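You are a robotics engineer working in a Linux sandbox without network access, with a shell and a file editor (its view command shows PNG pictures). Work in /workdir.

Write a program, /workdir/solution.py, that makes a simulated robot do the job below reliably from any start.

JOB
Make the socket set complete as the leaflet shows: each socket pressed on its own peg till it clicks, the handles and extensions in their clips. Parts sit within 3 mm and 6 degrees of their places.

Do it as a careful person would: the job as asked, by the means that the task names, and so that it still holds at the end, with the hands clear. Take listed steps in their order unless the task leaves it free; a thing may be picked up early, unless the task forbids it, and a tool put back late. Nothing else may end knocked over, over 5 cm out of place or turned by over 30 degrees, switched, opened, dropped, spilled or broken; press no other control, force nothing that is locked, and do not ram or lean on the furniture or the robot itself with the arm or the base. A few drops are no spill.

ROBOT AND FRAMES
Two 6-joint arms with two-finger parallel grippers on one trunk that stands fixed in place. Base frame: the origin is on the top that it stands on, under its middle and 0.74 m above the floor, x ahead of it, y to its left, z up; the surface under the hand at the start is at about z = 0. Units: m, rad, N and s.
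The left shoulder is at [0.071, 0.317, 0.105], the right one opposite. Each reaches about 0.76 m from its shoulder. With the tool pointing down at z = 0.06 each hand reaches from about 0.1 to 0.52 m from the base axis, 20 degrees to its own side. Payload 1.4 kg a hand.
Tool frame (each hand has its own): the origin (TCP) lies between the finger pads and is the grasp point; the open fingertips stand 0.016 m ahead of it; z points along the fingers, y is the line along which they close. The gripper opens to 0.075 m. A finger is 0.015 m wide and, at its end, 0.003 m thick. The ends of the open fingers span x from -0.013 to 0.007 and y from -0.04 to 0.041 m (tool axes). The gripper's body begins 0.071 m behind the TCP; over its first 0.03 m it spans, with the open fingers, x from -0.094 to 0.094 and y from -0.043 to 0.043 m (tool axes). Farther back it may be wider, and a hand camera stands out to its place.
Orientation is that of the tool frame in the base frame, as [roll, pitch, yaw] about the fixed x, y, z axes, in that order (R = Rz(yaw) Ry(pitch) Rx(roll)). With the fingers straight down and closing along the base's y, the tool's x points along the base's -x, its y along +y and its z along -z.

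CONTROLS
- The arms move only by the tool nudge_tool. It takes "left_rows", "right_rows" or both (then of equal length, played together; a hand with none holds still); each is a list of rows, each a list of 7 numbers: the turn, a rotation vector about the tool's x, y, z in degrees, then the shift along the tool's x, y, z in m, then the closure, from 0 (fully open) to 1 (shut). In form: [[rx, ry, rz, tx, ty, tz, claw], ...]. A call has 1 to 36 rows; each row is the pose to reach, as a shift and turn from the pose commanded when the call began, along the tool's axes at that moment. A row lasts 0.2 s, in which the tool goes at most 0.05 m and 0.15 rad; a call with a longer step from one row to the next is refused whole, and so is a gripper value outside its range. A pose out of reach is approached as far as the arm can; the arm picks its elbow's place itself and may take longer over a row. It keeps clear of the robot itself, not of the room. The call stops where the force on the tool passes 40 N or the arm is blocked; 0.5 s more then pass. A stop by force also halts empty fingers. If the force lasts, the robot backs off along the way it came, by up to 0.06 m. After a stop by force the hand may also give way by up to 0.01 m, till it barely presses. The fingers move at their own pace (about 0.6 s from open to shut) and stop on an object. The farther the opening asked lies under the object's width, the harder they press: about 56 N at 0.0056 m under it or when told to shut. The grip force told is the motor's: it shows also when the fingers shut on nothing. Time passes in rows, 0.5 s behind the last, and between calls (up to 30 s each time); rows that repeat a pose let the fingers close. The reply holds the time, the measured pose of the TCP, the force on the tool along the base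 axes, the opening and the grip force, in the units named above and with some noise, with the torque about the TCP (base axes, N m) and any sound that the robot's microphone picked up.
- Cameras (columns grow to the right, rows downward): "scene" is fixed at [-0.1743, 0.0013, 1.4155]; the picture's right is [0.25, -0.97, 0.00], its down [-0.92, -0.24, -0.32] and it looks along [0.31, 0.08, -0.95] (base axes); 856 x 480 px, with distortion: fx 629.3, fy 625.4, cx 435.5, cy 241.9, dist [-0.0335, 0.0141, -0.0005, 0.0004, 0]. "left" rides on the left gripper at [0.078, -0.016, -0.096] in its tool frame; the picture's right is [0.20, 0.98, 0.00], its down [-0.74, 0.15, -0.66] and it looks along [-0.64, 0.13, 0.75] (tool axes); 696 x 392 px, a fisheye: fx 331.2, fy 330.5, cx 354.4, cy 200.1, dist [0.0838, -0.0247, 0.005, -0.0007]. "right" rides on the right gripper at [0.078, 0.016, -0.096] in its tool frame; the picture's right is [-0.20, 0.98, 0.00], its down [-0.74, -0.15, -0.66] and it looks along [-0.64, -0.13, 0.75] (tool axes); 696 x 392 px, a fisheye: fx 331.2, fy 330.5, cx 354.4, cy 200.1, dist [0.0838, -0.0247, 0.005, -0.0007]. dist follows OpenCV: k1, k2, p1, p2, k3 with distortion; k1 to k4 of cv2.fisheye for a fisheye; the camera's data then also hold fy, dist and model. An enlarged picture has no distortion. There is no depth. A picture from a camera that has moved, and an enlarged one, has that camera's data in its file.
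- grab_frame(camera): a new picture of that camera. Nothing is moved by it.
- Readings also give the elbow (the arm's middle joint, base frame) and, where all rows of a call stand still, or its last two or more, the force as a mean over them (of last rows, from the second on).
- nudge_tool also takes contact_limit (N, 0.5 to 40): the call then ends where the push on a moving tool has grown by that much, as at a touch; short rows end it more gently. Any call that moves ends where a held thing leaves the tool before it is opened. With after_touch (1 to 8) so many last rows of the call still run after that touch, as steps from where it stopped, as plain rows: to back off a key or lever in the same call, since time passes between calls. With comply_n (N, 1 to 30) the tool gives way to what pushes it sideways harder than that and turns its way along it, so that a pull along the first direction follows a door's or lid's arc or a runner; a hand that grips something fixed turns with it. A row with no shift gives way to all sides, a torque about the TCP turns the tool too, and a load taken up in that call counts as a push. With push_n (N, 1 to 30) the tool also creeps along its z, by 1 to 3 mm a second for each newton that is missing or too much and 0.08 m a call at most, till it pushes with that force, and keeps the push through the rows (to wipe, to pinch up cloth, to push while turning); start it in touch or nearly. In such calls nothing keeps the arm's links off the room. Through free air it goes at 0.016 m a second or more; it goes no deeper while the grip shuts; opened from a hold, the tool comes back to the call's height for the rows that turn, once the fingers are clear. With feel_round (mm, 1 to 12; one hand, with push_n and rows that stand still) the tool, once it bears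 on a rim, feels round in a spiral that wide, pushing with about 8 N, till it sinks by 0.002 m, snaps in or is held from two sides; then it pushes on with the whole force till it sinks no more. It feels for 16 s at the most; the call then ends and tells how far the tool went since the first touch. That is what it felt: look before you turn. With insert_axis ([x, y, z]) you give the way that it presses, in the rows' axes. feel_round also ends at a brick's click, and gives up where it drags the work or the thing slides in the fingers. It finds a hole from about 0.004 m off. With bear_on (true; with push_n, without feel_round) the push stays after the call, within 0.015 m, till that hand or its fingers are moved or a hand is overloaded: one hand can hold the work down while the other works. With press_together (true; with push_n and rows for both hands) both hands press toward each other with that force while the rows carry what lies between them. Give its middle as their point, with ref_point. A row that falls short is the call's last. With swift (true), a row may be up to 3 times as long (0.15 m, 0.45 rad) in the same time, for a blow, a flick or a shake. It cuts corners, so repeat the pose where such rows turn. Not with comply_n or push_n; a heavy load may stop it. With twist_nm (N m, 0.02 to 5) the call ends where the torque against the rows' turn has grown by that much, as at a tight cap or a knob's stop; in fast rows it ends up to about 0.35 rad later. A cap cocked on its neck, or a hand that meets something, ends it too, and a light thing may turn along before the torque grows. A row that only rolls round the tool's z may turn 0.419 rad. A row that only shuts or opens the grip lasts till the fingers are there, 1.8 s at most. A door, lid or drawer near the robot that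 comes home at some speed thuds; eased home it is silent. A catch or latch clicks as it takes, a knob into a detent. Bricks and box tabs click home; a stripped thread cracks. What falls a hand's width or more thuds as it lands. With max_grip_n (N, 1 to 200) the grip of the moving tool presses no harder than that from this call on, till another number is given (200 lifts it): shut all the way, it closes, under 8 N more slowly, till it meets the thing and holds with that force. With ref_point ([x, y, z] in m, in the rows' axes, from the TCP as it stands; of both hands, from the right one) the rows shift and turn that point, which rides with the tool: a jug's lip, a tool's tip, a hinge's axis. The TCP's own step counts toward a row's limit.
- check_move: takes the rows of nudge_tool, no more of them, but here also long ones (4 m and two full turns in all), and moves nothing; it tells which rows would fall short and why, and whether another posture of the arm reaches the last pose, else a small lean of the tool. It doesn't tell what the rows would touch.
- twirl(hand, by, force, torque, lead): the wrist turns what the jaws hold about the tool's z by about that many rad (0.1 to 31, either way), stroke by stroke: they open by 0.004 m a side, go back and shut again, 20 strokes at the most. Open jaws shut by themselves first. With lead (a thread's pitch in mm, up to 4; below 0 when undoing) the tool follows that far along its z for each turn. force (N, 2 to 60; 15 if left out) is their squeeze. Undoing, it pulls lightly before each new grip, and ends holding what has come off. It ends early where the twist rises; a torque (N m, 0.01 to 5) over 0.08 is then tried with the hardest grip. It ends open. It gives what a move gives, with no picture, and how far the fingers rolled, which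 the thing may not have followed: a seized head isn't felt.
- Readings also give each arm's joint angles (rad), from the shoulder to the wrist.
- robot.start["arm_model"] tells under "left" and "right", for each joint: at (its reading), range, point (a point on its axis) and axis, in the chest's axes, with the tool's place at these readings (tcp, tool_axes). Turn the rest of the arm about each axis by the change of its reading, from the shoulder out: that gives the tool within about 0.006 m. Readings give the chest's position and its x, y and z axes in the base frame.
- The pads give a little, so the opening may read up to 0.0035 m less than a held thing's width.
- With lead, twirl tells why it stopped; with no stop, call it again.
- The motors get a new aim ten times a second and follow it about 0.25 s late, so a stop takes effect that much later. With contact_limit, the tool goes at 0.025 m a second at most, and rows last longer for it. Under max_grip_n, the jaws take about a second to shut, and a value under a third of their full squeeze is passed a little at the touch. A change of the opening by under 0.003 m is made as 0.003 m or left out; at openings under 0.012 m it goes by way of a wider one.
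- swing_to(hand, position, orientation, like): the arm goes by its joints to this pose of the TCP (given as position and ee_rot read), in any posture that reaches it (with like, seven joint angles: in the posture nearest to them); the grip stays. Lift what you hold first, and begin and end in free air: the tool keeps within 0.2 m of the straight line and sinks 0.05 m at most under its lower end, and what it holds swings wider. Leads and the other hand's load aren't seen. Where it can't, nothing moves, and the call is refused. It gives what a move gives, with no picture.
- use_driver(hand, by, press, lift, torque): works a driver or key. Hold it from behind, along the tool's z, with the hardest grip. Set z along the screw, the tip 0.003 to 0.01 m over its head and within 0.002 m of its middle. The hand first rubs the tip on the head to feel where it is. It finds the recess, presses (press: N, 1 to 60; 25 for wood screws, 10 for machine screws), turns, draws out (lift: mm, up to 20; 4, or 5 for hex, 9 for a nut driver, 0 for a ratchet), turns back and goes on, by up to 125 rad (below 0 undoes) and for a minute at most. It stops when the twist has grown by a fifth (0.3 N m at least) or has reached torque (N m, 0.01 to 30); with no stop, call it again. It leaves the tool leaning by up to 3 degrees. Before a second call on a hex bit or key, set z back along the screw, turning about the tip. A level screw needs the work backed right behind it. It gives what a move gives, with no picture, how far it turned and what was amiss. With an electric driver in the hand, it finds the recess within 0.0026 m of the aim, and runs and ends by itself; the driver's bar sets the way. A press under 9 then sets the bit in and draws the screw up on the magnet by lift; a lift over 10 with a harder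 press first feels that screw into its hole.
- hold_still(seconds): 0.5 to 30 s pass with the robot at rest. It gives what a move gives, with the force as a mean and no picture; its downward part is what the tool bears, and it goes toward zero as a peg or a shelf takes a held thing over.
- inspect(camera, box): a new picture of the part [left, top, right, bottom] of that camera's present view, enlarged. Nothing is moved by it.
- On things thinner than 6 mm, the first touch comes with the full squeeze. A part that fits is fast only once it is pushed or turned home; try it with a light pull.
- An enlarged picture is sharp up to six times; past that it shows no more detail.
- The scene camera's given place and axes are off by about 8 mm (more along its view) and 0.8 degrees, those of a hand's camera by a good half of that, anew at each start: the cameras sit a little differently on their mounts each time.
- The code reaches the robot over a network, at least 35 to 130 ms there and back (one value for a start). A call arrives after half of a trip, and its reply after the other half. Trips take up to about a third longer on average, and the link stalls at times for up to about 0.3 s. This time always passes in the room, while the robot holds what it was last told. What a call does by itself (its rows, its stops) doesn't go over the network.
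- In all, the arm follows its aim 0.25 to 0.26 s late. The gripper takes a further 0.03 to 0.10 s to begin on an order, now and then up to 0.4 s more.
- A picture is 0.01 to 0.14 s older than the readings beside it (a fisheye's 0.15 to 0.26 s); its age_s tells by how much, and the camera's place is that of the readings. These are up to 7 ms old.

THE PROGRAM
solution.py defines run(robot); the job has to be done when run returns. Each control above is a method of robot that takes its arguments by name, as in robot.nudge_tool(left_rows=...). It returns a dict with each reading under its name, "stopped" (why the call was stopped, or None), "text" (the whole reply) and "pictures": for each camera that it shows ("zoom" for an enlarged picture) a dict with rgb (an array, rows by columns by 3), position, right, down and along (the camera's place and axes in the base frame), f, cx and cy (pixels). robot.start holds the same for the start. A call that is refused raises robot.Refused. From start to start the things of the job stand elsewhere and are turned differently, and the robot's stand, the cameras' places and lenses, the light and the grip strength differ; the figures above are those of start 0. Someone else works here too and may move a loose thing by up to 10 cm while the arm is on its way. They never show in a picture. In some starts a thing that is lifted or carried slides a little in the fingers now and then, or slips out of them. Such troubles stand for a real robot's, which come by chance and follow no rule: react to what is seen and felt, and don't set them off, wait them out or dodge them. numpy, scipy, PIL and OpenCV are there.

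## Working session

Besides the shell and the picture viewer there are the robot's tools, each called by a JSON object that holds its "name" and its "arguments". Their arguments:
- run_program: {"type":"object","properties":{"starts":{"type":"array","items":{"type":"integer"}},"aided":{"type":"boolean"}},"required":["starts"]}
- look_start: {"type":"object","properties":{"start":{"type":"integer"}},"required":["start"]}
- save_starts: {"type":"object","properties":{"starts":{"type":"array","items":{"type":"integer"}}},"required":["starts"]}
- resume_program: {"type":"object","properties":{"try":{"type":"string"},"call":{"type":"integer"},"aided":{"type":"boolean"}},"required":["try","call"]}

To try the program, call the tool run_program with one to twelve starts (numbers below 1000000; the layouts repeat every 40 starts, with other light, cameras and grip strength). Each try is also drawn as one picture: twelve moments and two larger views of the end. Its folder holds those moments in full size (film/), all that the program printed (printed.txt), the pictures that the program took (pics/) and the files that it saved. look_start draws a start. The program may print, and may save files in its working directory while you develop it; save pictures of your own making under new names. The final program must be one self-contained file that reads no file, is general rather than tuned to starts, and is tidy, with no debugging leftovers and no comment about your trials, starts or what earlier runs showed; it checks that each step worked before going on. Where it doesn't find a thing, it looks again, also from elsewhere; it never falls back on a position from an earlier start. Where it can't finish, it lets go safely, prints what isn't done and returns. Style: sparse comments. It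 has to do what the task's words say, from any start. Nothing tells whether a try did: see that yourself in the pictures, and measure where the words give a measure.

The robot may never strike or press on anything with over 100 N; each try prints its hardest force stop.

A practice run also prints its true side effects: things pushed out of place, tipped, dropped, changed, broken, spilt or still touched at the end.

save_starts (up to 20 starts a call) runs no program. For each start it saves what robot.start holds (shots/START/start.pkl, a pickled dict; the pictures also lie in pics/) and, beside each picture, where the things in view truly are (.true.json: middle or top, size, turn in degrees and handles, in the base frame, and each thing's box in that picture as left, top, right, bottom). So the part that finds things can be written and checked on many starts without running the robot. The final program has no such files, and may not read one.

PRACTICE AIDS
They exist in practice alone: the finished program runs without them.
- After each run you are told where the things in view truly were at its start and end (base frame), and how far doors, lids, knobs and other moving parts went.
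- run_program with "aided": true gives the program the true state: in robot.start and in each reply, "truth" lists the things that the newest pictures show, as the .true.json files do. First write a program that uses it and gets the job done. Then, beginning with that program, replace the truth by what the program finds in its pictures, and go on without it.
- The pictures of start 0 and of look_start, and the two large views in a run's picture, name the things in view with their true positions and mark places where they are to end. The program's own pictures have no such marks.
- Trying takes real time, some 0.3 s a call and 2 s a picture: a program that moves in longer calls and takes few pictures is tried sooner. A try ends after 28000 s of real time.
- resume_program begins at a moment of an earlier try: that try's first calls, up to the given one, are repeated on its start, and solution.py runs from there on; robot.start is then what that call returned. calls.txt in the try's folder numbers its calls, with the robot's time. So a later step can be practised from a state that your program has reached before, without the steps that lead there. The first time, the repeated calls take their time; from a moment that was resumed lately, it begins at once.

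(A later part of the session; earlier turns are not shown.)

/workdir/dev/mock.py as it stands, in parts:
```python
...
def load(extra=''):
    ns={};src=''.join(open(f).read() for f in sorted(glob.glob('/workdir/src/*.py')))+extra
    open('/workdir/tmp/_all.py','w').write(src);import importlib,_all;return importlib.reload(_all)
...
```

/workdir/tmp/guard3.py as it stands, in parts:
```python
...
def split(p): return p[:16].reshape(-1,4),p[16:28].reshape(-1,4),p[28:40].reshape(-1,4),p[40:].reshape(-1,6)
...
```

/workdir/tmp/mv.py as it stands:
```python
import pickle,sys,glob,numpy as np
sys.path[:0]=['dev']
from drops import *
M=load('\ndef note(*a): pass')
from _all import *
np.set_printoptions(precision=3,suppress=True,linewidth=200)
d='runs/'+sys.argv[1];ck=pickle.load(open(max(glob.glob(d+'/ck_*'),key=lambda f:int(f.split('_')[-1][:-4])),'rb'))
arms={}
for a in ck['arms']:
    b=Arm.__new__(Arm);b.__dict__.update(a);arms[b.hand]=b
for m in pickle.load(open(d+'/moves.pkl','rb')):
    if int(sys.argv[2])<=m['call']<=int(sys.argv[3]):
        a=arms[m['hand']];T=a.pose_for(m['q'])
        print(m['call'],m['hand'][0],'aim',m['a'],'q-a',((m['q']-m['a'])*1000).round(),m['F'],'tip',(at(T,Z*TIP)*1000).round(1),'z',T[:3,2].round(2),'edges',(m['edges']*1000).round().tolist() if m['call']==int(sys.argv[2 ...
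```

View /workdir/tmp/a.png

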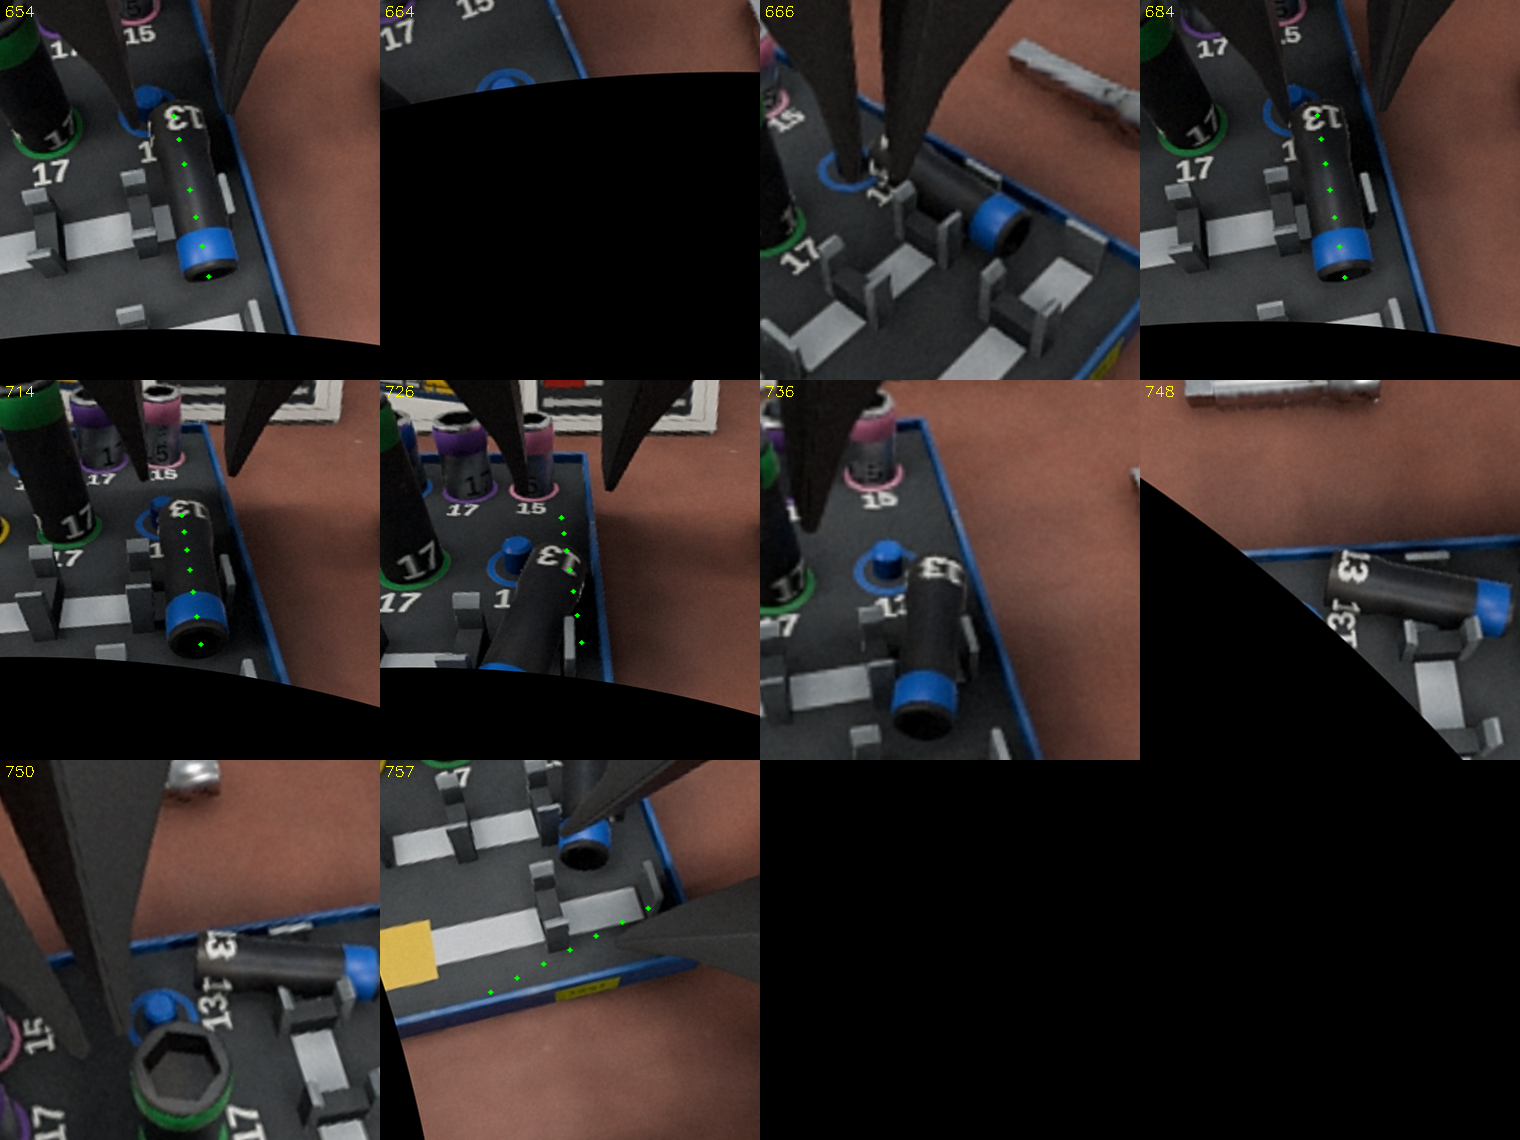

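```bash
cd /workdir && python tmp/mv.py 055_start103 653 660 | cut -c1-190;  python tmp/mv.py 055_start103 756 763 | cut -c1-190; python tmp/mv.py 055_start103 800 806 | cut -c1-190; head -3 runs/055_start119/notes.txt; python - <<'EOF'
import pickle
for s in (39,0):
    st=pickle.load(open(f'/workdir/shots/{s}/start.pkl','rb'));print([k for k in st])
EOF
```

```text
653 r aim [-0.465  0.065  1.938  1.055 -0.039 -0.536] q-a [-5. 15. -9.  7. 12. -7.] [3.8, -3.8, 0.7] tip [ 273.4 -428.3   56. ] z [ 0.02  0.   -1.  ] edges [[-6.0, -21.0, -22.0, -7.0, -14.0,
655 r aim [-0.465  0.139  2.027  0.935 -0.002 -0.567] q-a [ -6. -26. -30.  54. -20.  14.] [3.6, -2.3, 12.3] tip [ 269.3 -427.2   31.5] z [-0.01  0.01 -1.  ] edges 
656 r aim [-0.465  0.14   2.037  0.925 -0.001 -0.572] q-a [ -2. -28. -38.  62. -16.  17.] [4.0, -1.9, 13.6] tip [ 269.4 -427.2   31.3] z [-0.01  0.01 -1.  ] edges 
657 r aim [-0.482  0.144  2.047  0.915 -0.001 -0.573] q-a [ 10. -33. -47.  70. -15.  18.] [4.4, 1.2, 16.1] tip [ 268.6 -428.7   31.2] z [-0.01  0.   -1.  ] edges 
658 r aim [-0.485  0.161  2.083  0.864 -0.001 -0.576] q-a [ 11. -66. -65. 102. -14.  20.] [3.9, 2.3, 24.7] tip [ 268.1 -429.1   30.5] z [ 0.01 -0.   -1.  ] edges 
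659 r aim [-0.485  0.161  2.083  0.864 -0.001 -0.576] q-a [ 17. -69. -61. 122. -61.  26.] [2.6, 4.6, 25.6] tip [ 267.5 -417.1   30.4] z [ 0.01  0.05 -1.  ] edges 
660 r aim [-0.485  0.161  2.083  0.864 -0.001 -0.576] q-a [ 18. -70. -50. 114. -78.  29.] [1.0, 6.9, 22.6] tip [ 267.8 -413.4   27.9] z [ 0.02  0.06 -1.  ] edges 
756 r aim [-1.277  0.039  2.185  1.206 -0.499 -0.154] q-a [ -8.  -9. -13.  10.  14. -15.] [-1.2, -0.7, 2.3] tip [ 168.2 -403.2   52.3] z [ 0.37  0.41 -0.83] edges [[-4.0, -12.0, -20.0, -6.0,
758 r aim [-1.312  0.012  2.316  1.05  -0.513 -0.107] q-a [  4.   4. -21.  40.  18.  -8.] [-0.5, -4.9, 4.9] tip [ 166.9 -392.9   27.4] z [ 0.39  0.39 -0.83] edges 
759 r aim [-1.314  0.035  2.32   1.04  -0.514 -0.142] q-a [  0. -21. -21.  46.  13.  17.] [-0.3, -0.9, 9.2] tip [ 166.7 -393.    27. ] z [ 0.4   0.39 -0.83] edges 
760 r aim [-1.297  0.041  2.321  1.03  -0.514 -0.147] q-a [-15. -27. -19.  55.  10.  15.] [-3.2, -1.9, 10.7] tip [ 167.1 -392.4   26.7] z [ 0.4   0.39 -0.83] edges 
761 r aim [-1.295  0.07   2.345  0.975 -0.481 -0.147] q-a [-16. -47. -46. 108. -20.  14.] [-5.9, -5.3, 20.9] tip [ 166.8 -392.8   25.5] z [ 0.4   0.39 -0.83] edges 
762 r aim [-1.295  0.07   2.345  0.975 -0.481 -0.147] q-a [ -9. -27. -34.  75. -26.  47.] [-2.5, -4.6, 13.9] tip [ 170.2 -393.1   19.5] z [ 0.4   0.39 -0.83] edges 
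763 r aim [-1.295  0.07   2.345  0.975 -0.481 -0.147] q-a [-13. -25. -32.  71. -38.  33.] [-3.3, -3.7, 12.3] tip [ 171.3 -393.6   19.2] z [ 0.41  0.39 -0.82] edges 
800 r aim [-0.864 -0.31   2.335  1.087 -0.025  0.758] q-a [ -3.   9. -12.   8. -12. -12.] [2.0, -4.1, 1.3] tip [ 177.2 -380.6   43. ] z [-0.    0.04 -1.  ] edges [[-8.0, -12.0, -16.0, -11.0,
802 r aim [-0.895 -0.216  2.41   0.942 -0.025  0.68 ] q-a [  5. -46. -56. 105. -27.   8.] [-2.0, 0.5, 21.3] tip [ 174.9 -381.3   30.2] z [-0.    0.07 -1.  ] edges 
803 r aim [-0.88  -0.206  2.42   0.932 -0.024  0.716] q-a [-10. -56. -64. 116. -29. -24.] [-5.2, -1.2, 26.7] tip [ 174.8 -380.6   29.9] z [-0.    0.07 -1.  ] edges 
804 r aim [-0.877 -0.196  2.43   0.922 -0.016  0.724] q-a [-14. -64. -69. 125. -36. -29.] [-7.6, -0.8, 28.2] tip [ 173.9 -379.6   28.8] z [-0.01  0.08 -1.  ] edges 
805 r aim [-0.891 -0.271  2.351  1.052 -0.054  0.697] q-a [0. 0. 0. 0. 0. 0.] [-0.5, -1.0, 8.1] tip [ 175.6 -381.1   32.1] z [ 0.01  0.07 -1.  ] edges 
806 r aim [-0.875 -0.307  2.249  1.17  -0.054  0.728] q-a [ -4.  20.  29. -14.  -1.  -7.] [-1.3, 0.1, -4.2] tip [ 176.  -377.9   53.7] z [-0.    0.08 -1.  ] edges 
1     TEXT swing_to head pan, tilt: [0.222, 0.932]
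2     TEXT nudge_tool head pan, tilt: [0.222, 0.932]
3     TEXT swing_to head pan, tilt: [0.222, 0.932]
['stopped', 'text', 'time', 'left_position', 'left_ee_rot', 'left_ft_force', 'left_ft_torque', 'left_gripper_width', 'left_grasp_force', 'left_joint angles', 'left_elbow', 'right_position', 'right_ee_rot', 'right_ft_force', 'right_ft_torque', 'right_gripper_width', 'right_grasp_force', 'right_joint angles', 'right_elbow', 'chest position', 'chest axes', 'pictures', 'arm_model']
['stopped', 'text', 'time', 'left_position', 'left_ee_rot', 'left_ft_force', 'left_ft_torque', 'left_gripper_width', 'left_grasp_force', 'left_joint angles', 'left_elbow', 'right_position', 'right_ee_rot', 'right_ft_force', 'right_ft_torque', 'right_gripper_width', 'right_grasp_force', 'right_joint angles', 'right_elbow', 'chest position', 'chest axes', 'pictures', 'arm_model']
```

```bash
cd /workdir && python - <<'EOF'
import glob,re,numpy as np
for f in sorted(glob.glob('/workdir/runs/04[3-9]*/notes.txt')+glob.glob('/workdir/runs/05*/notes.txt')):
    L=open(f).read().split('\n')
    for i,l in enumerate(L):
        m=re.search(r'^(\d+) LEG (.*) (left|right) (\S+) (\w+)',l)
        if not m: continue
        ins=[];res='';w=''
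        for k in L[i+1:i+60]:
            if ' LEG ' in k: break
            a=re.search(r' in (\[.*\])',k)
            if a and not w: ins.append(eval(a[1]))
            a=re.search(r'width \w+ (\S+) (\[.*?\])',k)
            if a: w=f'w{a[1]} {a[2]}'
            if 'TROUBLE' in k and not res: res=k.split('TROUBLE')[1][:34]
        if ins and (float(m[4])<-9 or abs(np.array(ins[-1])).max()>4): print(f[14:26],m[1],m[2],m[4],ins[-1],w,res)
EOF
grep -n "holder" runs/055_start103/notes.txt | awk '{split($1,a,":"); if(a[2]>=700 && a[2]<=760) print}' | sed 's/  */ /g' | cut -c1-80
```

```text
043_start44/ 738 short extension 9.14 [-5.7, 0.7, 0.4] w7.2 [-3.7, 7.0, 2.6]  missed the short extension
043_start44/ 770 short extension 8.03 [-3.9, 4.8, 1.9]   the left arm stopped: stopped in 
043_start55/ 628 ratchet handle 4.98 [-1.7, 1.2, 4.5] w-0.5 [-5.4, -0.3, 5.2] 
044_start61/ 407 short extension 2.3 [6.4, -1.6, 1.6] w4.6 [0.9, -10.8, -3.8]  missed the short extension
045_start41/ 946 deep green socket 13.85 [1.1, 1.0, 5.1] w-0.71 [1.9, -0.2, 4.7] 
045_start47/ 732 deep blue socket -22.18 [-0.1, 0.5, -1.1] w-19.29 [-11.6, -5.7, 11.5]  missed the deep blue socket
045_start47/ 764 deep blue socket 7.29 [-4.1, -0.4, 5.3] w-19.29 [-15.6, -11.4, -3.1]  missed the deep blue socket
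045_start47/ 1227 short extension -16.57 [-0.6, 1.0, 2.6] w-10.0 [0.3, -3.9, 0.4]  missed the short extension
045_start47/ 1260 short extension -15.07 [0.4, -0.8, -0.6] w-1.2 [-0.3, -4.5, 0.1] 
052_start63/ 453 deep blue socket 14.58 [-3.8, -5.0, -6.8] w-1.19 [-1.1, 0.6, 0.9]  something slipped out of the righ
054_start74/ 113 red socket -21.4 [-1.3, -0.0, 0.1] w-0.96 [0.1, -0.8, 0.5]  the red socket has shifted in the
054_start74/ 314 purple socket -12.55 [-0.7, -0.9, -0.6] w-1.51 [0.5, 0.6, 0.2] 
055_start103 652 deep blue socket -18.91 [-3.2, 3.3, 6.9] w-19.29 [-15.6, -15.5, -2.9]  missed the deep blue socket
055_start103 682 deep blue socket -19.7 [-3.5, 1.7, 6.8] w-19.29 [-15.4, -15.4, -2.2]  missed the deep blue socket
055_start103 712 deep blue socket -20.19 [-3.7, 3.5, 7.9]   the right arm stopped: stopped in
055_start103 723 deep blue socket -20.19 [3.2, -2.9, -1.6] w-19.29 [-4.4, -3.0, 5.9]  missed the deep blue socket
055_start103 755 deep blue socket 7.95 [-1.3, 3.4, 4.8] w-9.79 [-5.4, -6.1, -1.4]  missed the deep blue socket
055_start103 799 short extension -21.39 [-4.9, 7.7, 16.6]   the right arm stopped: stopped in
055_start103 807 short extension -20.54 [-7.0, 9.9, 8.0]   the right arm stopped: stopped in
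055_start103 819 short extension -23.25 [0.5, 8.0, 16.6]   the right arm stopped: stopped in
055_start103 827 short extension -23.65 [-14.0, 6.8, 5.2]   the right arm stopped: stopped in
055_start103 836 short extension -22.17 [4.8, 4.9, 3.7] w-16.0 [-9.3, -8.1, 6.9]  missed the short extension
055_start122 226 teal socket -24.02 [-3.7, 1.3, -3.4] w-2.0 [-0.2, 0.7, -1.0] 
055_start122 514 deep red socket -16.58 [-0.7, -0.0, 0.6] w1.47 [0.4, 3.2, -1.3] 
055_start124 726 deep blue socket -16.46 [-0.1, -0.9, 2.7] w-1.39 [-0.2, 0.8, -0.1] 
055_start149 374 black socket -10.55 [0.2, -0.1, 0.5] w-1.0 [-0.5, 0.2, -0.5] 
528:700 holder 0.0 17.0 0.22 [-0.2, -0.5, 0.3]
529:702 holder 0.0 182.0 0.56 [0.5, -0.5, -0.0]
530:704 holder 0.0 175.0 0.57 [-0.6, -2.0, 0.8]
532:706 holder 0.0 151.0 0.54 [0.5, -0.1, 0.3]
533:708 holder 0.0 160.0 0.54 [0.6, -0.6, 0.1]
534:710 holder 0.0 169.0 0.5 [0.5, 0.4, 1.0]
535:712 holder 0.0 218.0 0.64 [-0.7, 0.6, -0.7]
539:714 holder 0.0 141.0 0.57 [0.6, 0.5, -0.0]
548:726 holder 0.0 18.0 0.07 [-1.6, 3.9, 0.4]
556:736 holder 0.0 81.0 0.09 [1.4, 1.8, 0.4]
557:738 holder 0.0 90.0 0.1 [-0.9, 3.5, 0.4]
558:740 holder 0.0 8.0 0.06 [-0.9, 3.6, -0.4]
559:742 holder 0.0 22.0 0.07 [-0.1, 3.4, 1.4]
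560:744 holder 0.0 12.0 0.04 [3.3, 0.3, 1.6]
561:746 holder 0.0 0.0 0.0 [0.0, 0.0, -0.0]
563:748 holder 0.0 15.0 0.06 [-1.3, -1.1, -1.2]
564:750 holder 0.0 15.0 0.04 [1.6, 0.6, 1.6]
565:752 holder 0.0 43.0 0.08 [-3.0, -0.6, 0.0]
566:755 holder 0.0 39.0 0.06 [2.0, 1.8, 0.5]
570:757 holder 0.0 28.0 0.07 [2.7, 1.7, 2.3]
```

```bash
cd /workdir && grep -h -B2 -A2 "out of reach, app" runs/055*/notes.txt runs/05[2-4]*/notes.txt | sed 's/  */ /g' | cut -c1-330; python tmp/mv.py 055_start103 143 148 | cut -c1-150; python tmp/mv.py 055_start124 909 913 | cut -c1-150; awk '$1>=558 && $1<=730' runs/055_start124/notes.txt | grep -E "seek|LEG|TROUBLE|NO WAY|TOUR|CHECKP" | cut -c1-150
```

```text
145 in [-1.9, -0.1, 2.3]
146 in [-0.8, -0.5, 0.8]
147 TEXT nudge_tool right hand out of reach, approached as far as the arm can: row 1 (row 1: the arm would meet the robot's body; short by 0.007 m and 0.035 rad)
147 TROUBLE the right arm stopped: short of its aim
149 LEG red socket right 10.71 home
--
1492 in [-2.2, -0.7, 19.9]
1493 in [-2.3, -0.2, 19.7]
1495 TEXT nudge_tool right hand out of reach, approached as far as the arm can: row 1 (row 1: the arm can't take that pose from this posture; short by 0.0 m and 0.07 rad)
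1496 LEG long extension right 6.64 home
1499 spot long extension 0.06 0.0 [-5.4, 7.5, 0.0]
--
910 VS est [15.2, -136.9, -17.5] true [15.2, -139.0, -17.5] tilt 102.0 yaw -92.0
911 in [0.7, -0.1, 1.9]
912 TEXT nudge_tool left hand out of reach, approached as far as the arm can: row 1 (row 1: the arm would meet the robot's body; short by 0.009 m and 0.035 rad)
912 TROUBLE the left arm stopped: short of its aim
914 LEG spinner handle right 0.72 home
--
927 down [0.1, -1.1, 1.1] [1.3, 0.4, 0.6] 4.33
927 dip [5.1, -0.9, 2.1] 4.33 0.05
928 TEXT nudge_tool right hand out of reach, approached as far as the arm can: row 4 (row 4: the arm would meet the other arm; short by 0.003 m and 0.017 rad)
928 draw [-3.0, 0.0, 0.8] 4.72 -0.01
929 lay [1.5, -0.6, -0.6] 1.08 0.07
143 r aim [ 1.601 -0.516  2.386  0.771 -0.394 -0.613] q-a [ -9.   8. -12.  13.  17.   8.] [1.3, 2.7, 2.6] tip [ 25.3 -68.1  65.7] z [-0.32  0.39 -0.86
145 r aim [ 1.601 -0.453  2.487  0.633 -0.396 -0.613] q-a [ -2. -10. -23.  23.  15.   8.] [1.3, 0.1, 3.1] tip [ 23.8 -64.1  36.9] z [-0.33  0.38 -0.87
146 r aim [ 1.581 -0.453  2.491  0.628 -0.396 -0.613] q-a [  8. -10. -22.  24.  12.   4.] [-1.4, 0.6, 2.8] tip [ 25.9 -64.4  35.5] z [-0.33  0.38 -0.8
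147 r aim [ 1.589 -0.462  2.471  0.646 -0.382 -0.606] q-a [0. 0. 0. 0. 0. 0.] [-0.5, 0.6, 3.1] tip [ 26.  -63.4  35.3] z [-0.32  0.38 -0.87] edges 
148 r aim [ 1.577 -0.49   2.367  0.765 -0.382 -0.625] q-a [ -6.  12.  42. -25.  -2.   3.] [-1.8, -0.1, -3.9] tip [ 29.6 -66.8  51.8] z [-0.32  0.37 -0
909 l aim [-1.416 -0.155  2.21   1.062  0.272  0.141] q-a [ -4.  -7. -17.  14. -11.  10.] [-0.6, -0.7, 3.1] tip [ 56.1 113.3  48.8] z [-0.21 -0.01 -0.
911 l aim [-1.437 -0.078  2.27   0.926  0.239  0.141] q-a [  4. -13. -17.  18.   8.   6.] [1.0, -0.3, 3.1] tip [ 58.1 105.   18.8] z [-0.2  -0.   -0.9
912 l aim [-1.433 -0.09   2.254  0.943  0.246  0.146] q-a [0. 0. 0. 0. 0. 0.] [1.7, 0.3, 2.8] tip [ 58.1 104.9  18.6] z [-0.2  -0.   -0.98] edges 
913 l aim [-1.406 -0.134  2.167  1.065  0.246  0.183] q-a [ -9.  24.  29. -22.   0. -13.] [-0.8, 0.0, -2.7] tip [ 61.4 109.4  37.9] z [-0.2   0.02 -0.
558 TROUBLE INJECTED
574   seek deep blue socket [19.3, 19.3, 2.6, 3.3, -4.7, -0.2, 3.0] [275.8, 51.8, 23.6] [-0.1, 1.0, -0.0]
584   seek deep blue socket [21.1, 21.1, 2.1, 2.9, -5.9, -0.8, -0.5] [275.4, 51.6, 22.8] [-0.1, 1.0, -0.0]
612   seek deep blue socket [21.0, 21.0, -0.4, 3.8, -8.0, -6.4, -1.6] [275.5, 50.9, 22.8] [-0.1, 1.0, -0.0]
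625   seek deep blue socket [21.4, 21.4, 1.7, 2.8, -8.2, -5.8, -5.6] [275.0, 50.9, 22.8] [-0.1, 1.0, -0.0]
714   seek deep blue socket [21.9, 21.9, -1.4, 0.9, -6.3, -9.9, -6.6] [276.2, 51.8, 22.7] [-0.1, 1.0, -0.0]
726   seek deep blue socket [22.4, 22.4, 0.1, 2.2, -10.1, -9.0, -4.1] [276.4, 51.9, 22.6] [-0.1, 1.0, -0.0]
726 LEG deep blue socket left -16.46 rest
```

```bash
cd /workdir && ls && wc -l src/*.py dev/*.py && cat mk.sh fin.sh && cat src/i_job.py
```

```text
bak
bk.sh
dev
ev.sh
fin.sh
mk.sh
nt.sh
pics
runs
sh.sh
shots
solution.py
src
start0
tmp
   113 src/a_geom.py
   138 src/b_model.py
   238 src/c_vision.py
   207 src/d_parts.py
   228 src/e_arm.py
   288 src/f_world.py
   156 src/f_zstray.py
   198 src/g_plan.py
   239 src/h_look.py
   326 src/i_job.py
    46 dev/base.py
    25 dev/cam.py
    22 dev/data.py
    66 dev/dbg.py
    23 dev/drops.py
    15 dev/exp1.py
    28 dev/exp2.py
    28 dev/exp3.py
    18 dev/exp4.py
    41 dev/exp5.py
    11 dev/exp6.py
    23 dev/exp7.py
    26 dev/kin.py
    36 dev/lint.py
    29 dev/logs.py
    41 dev/mock.py
    13 dev/run_survey.py
    54 dev/smoke.py
    87 dev/track.py
     8 dev/x1.py
    35 dev/x2.py
    17 dev/x3.py
    33 dev/x4.py
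    42 dev/x5.py
    29 dev/x6.py
    38 dev/x7.py
    23 dev/x8.py
  2988 total
#!/bin/bash
cd /workdir; cat src/*.py "$@" > solution.py; python dev/lint.py
#!/bin/bash
# the final file: src without the debugging calls
cd /workdir; python - <<'P'
import re,glob
s=''.join(open(f).read() for f in sorted(glob.glob('src/*.py')))
s=re.sub(r'(?m)^ *(note|compare|state|checkpoint)\(.*\n','',s)
s=s.replace('except Trouble as trouble:','except Trouble:')
open('solution.py','w').write(s.rstrip('\n')+'\n')
P
python dev/lint.py
# ---------------------------------------------------------------- the job

def aligned(actual, wanted, along):
    """The smallest motion that brings a part's axis, and the point so far along it, to where they are wanted."""
    swing = np.cross(actual[:3, 2], wanted[:3, 2])
    return shift(at(wanted, Z * along)) @ turn(swing) @ shift(-at(actual, Z * along))


class Job(Lookout):
    def spot(self, arm, part):
        """Corrects the part's pose from a close view."""
        view = arm.look()
        if part.stray:
            by_holder = self.sight_holder(arm, view)
            account_for(view, *scenery(self.world, part))
            pose = refine(self.world, part, part.pose[None], [view], self.rng, np.geomspace(2 * MM, 0.5 * MM, 5), free=[1, 1, 0, 0, 0, 1])
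            total, seen = evidence(part, pose[None], [view])
            there = total[0] > 0.03 * seen[0]
            note('spot', part.name, total[0] / (seen[0] + 1e-9), seen[0] / part.length / part.radius, (pose - part.pose)[:3, 3] / MM)
            pose = part.pose if by_holder else pose
        else:
            self.mark_others(part, [view])
            score, pose = polish(part, part.pose, [view], strict=False)
            there, ends = score > 0.3, 0
            if isinstance(part, Tool):
                ends, slid = slide_along(part, pose, view)
                pose = slid if ends > 0.25 else pose
            note('spot', part.name, score, ends, (pose - part.pose)[:3, 3] / MM)
        if not there:
            part.lose()
            raise Trouble(f'the {part.name} is no longer where it was')
        part.pose = pose

    def pick(self, part, leg):
        arm, grip = leg.arm, inv(part.pose) @ leg.source
        opening = leg.grasp.width + (TAKING_SPARE if leg.merit > TIGHT else LEAVING_SPARE)
        self.travel(arm, arm.joints_for(hovering(arm, leg.source)), opening)
        self.spot(arm, part)
        compare(self, part, part.pose)
        arm.settle(hovering(arm, part.pose @ grip, 10 * MM), Z * TIP, 2 * MM, 3)
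        if isinstance(part, Socket) and not part.stray:
            arm.settle(part.pose @ grip, Z * TIP, 2 * MM, 2)
        else:
            arm.line(part.pose @ grip, learn=False)
        arm.set_opening(0)
        width = arm.reading('gripper_width')
        hold = inv(arm.pose) @ part.pose
        note('  width', arm.hand, (width - leg.grasp.width) / MM, (inv(leg.grasp.hold) @ hold)[:3, 3] / MM, twist(leg.grasp.hold)[3:] / DEG)
        along = at(inv(hold), Z * TIP)[2]
        end_for_end = 2 * part.radius_at(part.length - along) if part.stray else leg.grasp.width
        if min(abs(width + 1.2 * MM - size) for size in (leg.grasp.width, end_for_end)) > 4 * MM:
            arm.set_opening(opening)
            part.lose()
            raise Trouble(f'missed the {part.name}')
        centred = hold.copy()
        centred[1, 2:] = 0, 0
        arm.held, arm.width = part, width
        arm.hold = aligned(hold, centred, along) @ hold
        gripping, arm.sounds = arm.pose, ''
        arm.line(hovering(arm, gripping))
        sockets = [other for other in self.world.parts if other.seated and isinstance(other, Socket)]
        if sockets and 'pop' in arm.sounds:
            part.lose()
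            arm.held = min(sockets, key=lambda other: norm(other.middle - gripping[:3, 3]))
            arm.hold, arm.held.seated = inv(gripping) @ arm.held.pose, False
            raise Trouble(f'the {arm.held.name} came off its peg')

    def measure_hold(self, arm):
        """Fits the held socket to an enlarged picture."""
        part = arm.held
        pixels = arm.lens.image_of(apply(inv(arm.mount) @ arm.hold, part_surface(part)))
        view = arm.look(np.r_[np.maximum(pixels.min(0) - 15, 0), np.minimum(pixels.max(0) + 15, arm.lens.size)])
        fits = []
        for slide in (0, -6 * MM, 6 * MM, -12 * MM):
            start = view.tool @ arm.hold @ shift(Z * slide)
            fits.append(fit_part(part, view, start, view.tool @ shift(Z * 0.008), [1.5 * MM, 1 * MM, 2 * MM, 0.01, 0.012, 0.01]))
            if fits[-1].share > 0.6:
                break
        fit = max(fits, key=lambda fit: fit.share + 0.16 * (fit is fits[0]))
        hold = inv(view.tool) @ fit.pose
        note('  hold', len(fits), fit.inliers, fit.share, twist(hold @ inv(arm.hold))[3:] / DEG, (hold - arm.hold)[:3, 3] / MM)
        if fit.share < 0.36:
            raise Trouble(f'the {part.name} has shifted in the fingers')
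        arm.hold = hold

    def line_up(self, arm):
        """Brings the held part over its mount; gives the tool's pose with the part at home."""
        part = arm.held
        arm.line(raised(aligned(arm.pose @ arm.hold, self.world.home(part), part.datum) @ arm.pose, part.clearance + 5 * MM))
        view = arm.look()
        self.follow_holder(arm, view)
        compare(self, arm.held, view.tool @ arm.hold)
        return aligned(view.tool @ arm.hold, self.world.home(part), part.datum) @ arm.pose

    def lower(self, arm, goal):
        datum = at(arm.hold, Z * arm.held.datum)
        arm.settle(raised(goal, arm.held.clearance), datum, 1.2 * MM, 6)
        arm.sounds = ''
        arm.line(goal, step=0.004, learn=False)
        note('  down', (at(arm.pose, datum) - at(goal, datum)) / MM, arm.reading('ft_force'), (arm.pose @ arm.hold)[2, 2] / DEG)

    def press(self, arm, goal):
        """Pushes the held socket down ever harder until it clicks, unless it stands on top of its peg."""
        foot, relaxed = arm.hold[:3, 3], arm.aim
        for force in (14, 18, 22):
            if arm.clicked:
                break
            arm.push(foot, -Z * force)
            miss = at(arm.pose, foot) - at(goal, foot)
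            note('  push', force, miss / MM, arm.reading('ft_force'))
            if miss[2] > 6.5 * MM or norm(miss[:2]) > 5 * MM:
                break
        if arm.aim_known:
            arm.send([relaxed] * 2)

    def release(self, arm, spare):
        arm.set_opening(arm.reading('gripper_width') + spare + 1.5 * MM)
        arm.held = None
        arm.line(hovering(arm, arm.pose))

    def seat_socket(self, arm):
        """The picture leaves a held socket's distance a little open, so a miss is followed by nearer and farther guesses."""
        part = arm.held
        for farther in np.array([-1, -3, 0.5, -2, 2, -4.5]) * MM:
            self.measure_hold(arm)
            seen = arm.hold
            sight = seen[:3, 3] - arm.mount[:3, 3]
            arm.hold = shift(sight * farther / norm(np.cross(sight, seen[:3, 2]))) @ seen
            goal = self.line_up(arm)
            self.lower(arm, goal)
            self.press(arm, goal)
            if arm.clicked:
                part.pose, part.seated = self.world.home(part), True
                self.release(arm, LEAVING_SPARE)
                return
            arm.line(raised(goal, 30 * MM))
            arm.hold = seen
        raise Trouble(f'the {part.name} does not click home')

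    def seat_tool(self, arm):
        """Dips the tool's thick end between the end stops, draws it back against its stop and beds the whole in the clips."""
        part = arm.held
        goal, home = self.line_up(arm), self.world.home(part)
        axis = home[:3, 2]
        dipped = home @ shift(-X * 1.5 * MM) @ about(Y, 12 * MM / part.length) @ inv(home) @ goal
        self.lower(arm, shift(axis * 3.5 * MM) @ dipped)
        state(self, arm, 'dip')
        arm.line(shift(-axis * 9 * MM) @ dipped, step=0.004, learn=False)
        state(self, arm, 'draw')
        stop = at(inv(goal @ arm.hold) @ arm.pose, arm.hold[:3, 3])[2]
        arm.line(shift(axis * (stop - 2 * MM) - Z * 2 * MM) @ goal, step=0.004, learn=False)
        state(self, arm, 'lay')
        arm.push(at(arm.hold, Z * part.datum), -12 * Z - axis)
        state(self, arm, 'push')
        arm.relax()
        part.pose = home
        self.release(arm, LEAVING_SPARE)
        self.check_tool(part)

    def square_up(self, ratchet):
        """Turns the ratchet upright by pinching its drive square, and leans it on one wall of its clips so that it stays so."""
        grasps = [Grasp(inv(crosswise(ratchet.drive[2], flip, tilt, 0, -11 * MM - 5 * MM * tilt)), ratchet.drive_width + 10 * MM, 8 * tilt)
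                  for flip, tilt in grid([0, np.pi], np.array([0, 15, 28]) * DEG)]
        choices = options(self.world, ratchet, ratchet.pose, grasps)
        leg = best_leg(ratchet, grasps, choices, choices)
        if leg.merit < TIGHT:
            return
        arm = leg.arm
        self.travel(arm, arm.joints_for(hovering(arm, leg.source)), leg.grasp.width + TAKING_SPARE)
        self.follow_holder(arm, arm.look())
        compare(self, ratchet, ratchet.pose)
        goal = ratchet.pose @ inv(leg.grasp.hold)
        arm.settle(raised(goal, 16 * MM), Z * TIP, 1.2 * MM)
        arm.line(goal, step=0.004, learn=False)
        arm.set_opening(0)
        upright = abs(arm.reading('gripper_width') + 0.6 * MM - ratchet.drive_width) < 3 * MM
        note('  square', arm.hand, leg.merit, arm.reading('gripper_width') / MM, twist(inv(goal) @ arm.pose) / np.repeat([MM, DEG], 3))
        if upright:
            arm.line(ratchet.pose @ shift(Y * 4 * MM) @ about(Z, 1.5 * DEG) @ inv(leg.grasp.hold), learn=False)
        else:
            ratchet.lose()
        arm.relax()
        self.release(arm, TAKING_SPARE)

    def side_view(self, part):
        """A view of the tool's clips from the side, by the arm that has the better one."""
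        home = self.world.home(part)
        axis = apply(home, np.outer(np.linspace(-0.01, part.length + 0.01, 7), Z))
        choices = []
        for arm in self.arms:
            joints, quality = self.view_choices(arm, axis, 5000)
            sight = unit(at(arm.pose_for(joints), arm.mount[:3, 3]) - at(home, Z * np.mean(part.sections[1][:2])))
            merit = quality.min(1) + quality.mean(1) - abs(sight @ home[:3, 2]) - 2 * abs(sight[:, 2] - 0.75)
            choices.append((merit.max() + 0.15 * arm.aim_known, arm, joints[merit.argmax()]))
        _, arm, joints = max(choices, key=lambda item: item[0])
        self.travel(arm, joints, 5 * MM)
        view = arm.look()
        self.follow_holder(arm, view)
        return view

    def check_tool(self, part):
        """Looks whether a tool lies level between its end stops; if it seems not to, further views have a vote."""
        votes = 0
        for _ in range(3):
            view, home = self.side_view(part), self.world.home(part)
            score = agreement(part, home @ shift(np.outer([-2, 0, 2], Z * MM)), [view], strict=False).max()
            slope = shaft_slope(part, home, view)
            note('  check', score, slope / DEG)
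            compare(self, part, part.pose)
            votes += 1 if score > 0.33 and -1.4 * DEG < slope < 2 * DEG else -1
            if votes not in (-1, 0):
                break
        part.seated = votes > 0
        if not part.seated:
            part.lose()

    def set_down(self, arm, rest):
        part = arm.held
        goal = aligned(arm.pose @ arm.hold, rest, part.length / 2) @ arm.pose
        arm.settle(raised(goal, 8 * MM), Z * TIP, 3 * MM, 2)
        arm.line(raised(goal, -2.5 * MM), learn=False)
        part.pose = shift(rest[:3, 3] * [1, 1, 0]) if rest[2, 2] > 0.7 else rest
        self.release(arm, TAKING_SPARE)
        if part.stray:
            part.lose()

    def carry(self, leg):
        part, arm = leg.part, leg.arm
        self.pick(part, leg)
        self.travel(arm, arm.joints_for(hovering(arm, leg.target)))
        if leg.rest is not None:
            self.set_down(arm, leg.rest)
        elif isinstance(part, Socket):
            self.seat_socket(arm)
        else:
            self.seat_tool(arm)

    def put_back(self, arm):
        """Sets the held part down on the table, in whichever way its grasp allows."""
        part, grasp = arm.held, Grasp(arm.hold, arm.width, 0.0)
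        hanging = downward(0 * Z, 0, 0) @ arm.hold
        for stance in part.stances + [raised(hanging, max(TIP, -apply(hanging, part_surface(part))[:, 2].min()))]:
            places = resting_places(self.world, part, stance, self.rng, 40)
            choices = [approaches(self.world, arm, part, place, [grasp]) for place in places]
            usable = [(merits[0] + 4 * self.rng.random(), place, tools[0]) for place, (merits, tools) in zip(places, choices) if merits[0] > TIGHT]
            if usable:
                _, place, tool = max(usable, key=lambda item: item[0])
                self.travel(arm, arm.joints_for(hovering(arm, tool)))
                part.stray = True
                return self.set_down(arm, place)
        raise Trouble(f'no place to set the {part.name} down')

    def recover(self):
        """Gets the hands clear and empty after a setback."""
        for arm in self.arms:
            self.get_clear(arm)
            for _ in range(3):
                if arm.held:
                    with suppress(Trouble):
                        self.put_back(arm)
                    self.get_clear(arm)

    def put_home(self, part):
        setbacks = 0
        for attempt in range(12):
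            if part.seated or setbacks > 5:
                break
            try:
                if part.pose is None and not self.find(part):
                    break
                leg = plan_leg(self.world, part, self.rng, whim=min(setbacks, 4), good_enough=max(6 - 2 * attempt, -3))
                if leg.part is None:
                    note('NO WAY', part.name, part.middle / MM)
                    break
                note('LEG', leg.part.name, leg.arm.hand, leg.merit, 'home' if leg.rest is None else 'rest')
                self.carry(leg)
            except Trouble as trouble:
                setbacks += 1
                note('TROUBLE', str(trouble))
                self.recover()
        checkpoint(self, part.name)

    def complete(self):
        for _ in range(4):
            for part in self.world.parts:
                self.put_home(part)
            for part in self.world.parts:
                if isinstance(part, Ratchet) and part.seated:
                    self.square_up(part)
                if isinstance(part, Tool) and part.seated:
                    self.check_tool(part)
            if all(part.seated for part in self.world.parts):
                break

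    def withdraw(self):
        """Parks the arms, the one at the holder turned away from it."""
        world = self.world
        self.recover()
        arm = min(self.arms, key=lambda a: norm((a.base - world.holder)[:2, 3]))
        poses = arm.parking + np.outer(np.linspace(-1.3, 1.3, 9), np.eye(6)[0])
        poses = poses[world.slack(arm, poses, arm.opening, wary=True) > 0.03]
        self.travel(arm, max([arm.parking, *poses], key=lambda q: norm((arm.pose_for(q) - world.holder)[:2, 3])))

    def persist(self, step):
        """Whether a step of the job succeeds within a few tries."""
        for attempt in range(4):
            try:
                if attempt and self.world.holder is not None:
                    self.recover()
                step()
                return True
            except Exception as trouble:
                note('PERSIST', traceback.format_exc()[-600:])
                print(f'Setback: {trouble}.')
        return False


def run(robot):
    job = Job(robot)
    if job.persist(job.survey):
        checkpoint(job, 'survey')
        job.persist(job.complete)
    if job.world.holder is not None and not job.persist(job.withdraw):
        print('Not done: the hands are not back at rest.')
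    missing = [part.name for part in job.world.parts if not part.seated]
    print(f'Not done: {", ".join(missing)}.' if missing else 'The set is complete.')
```

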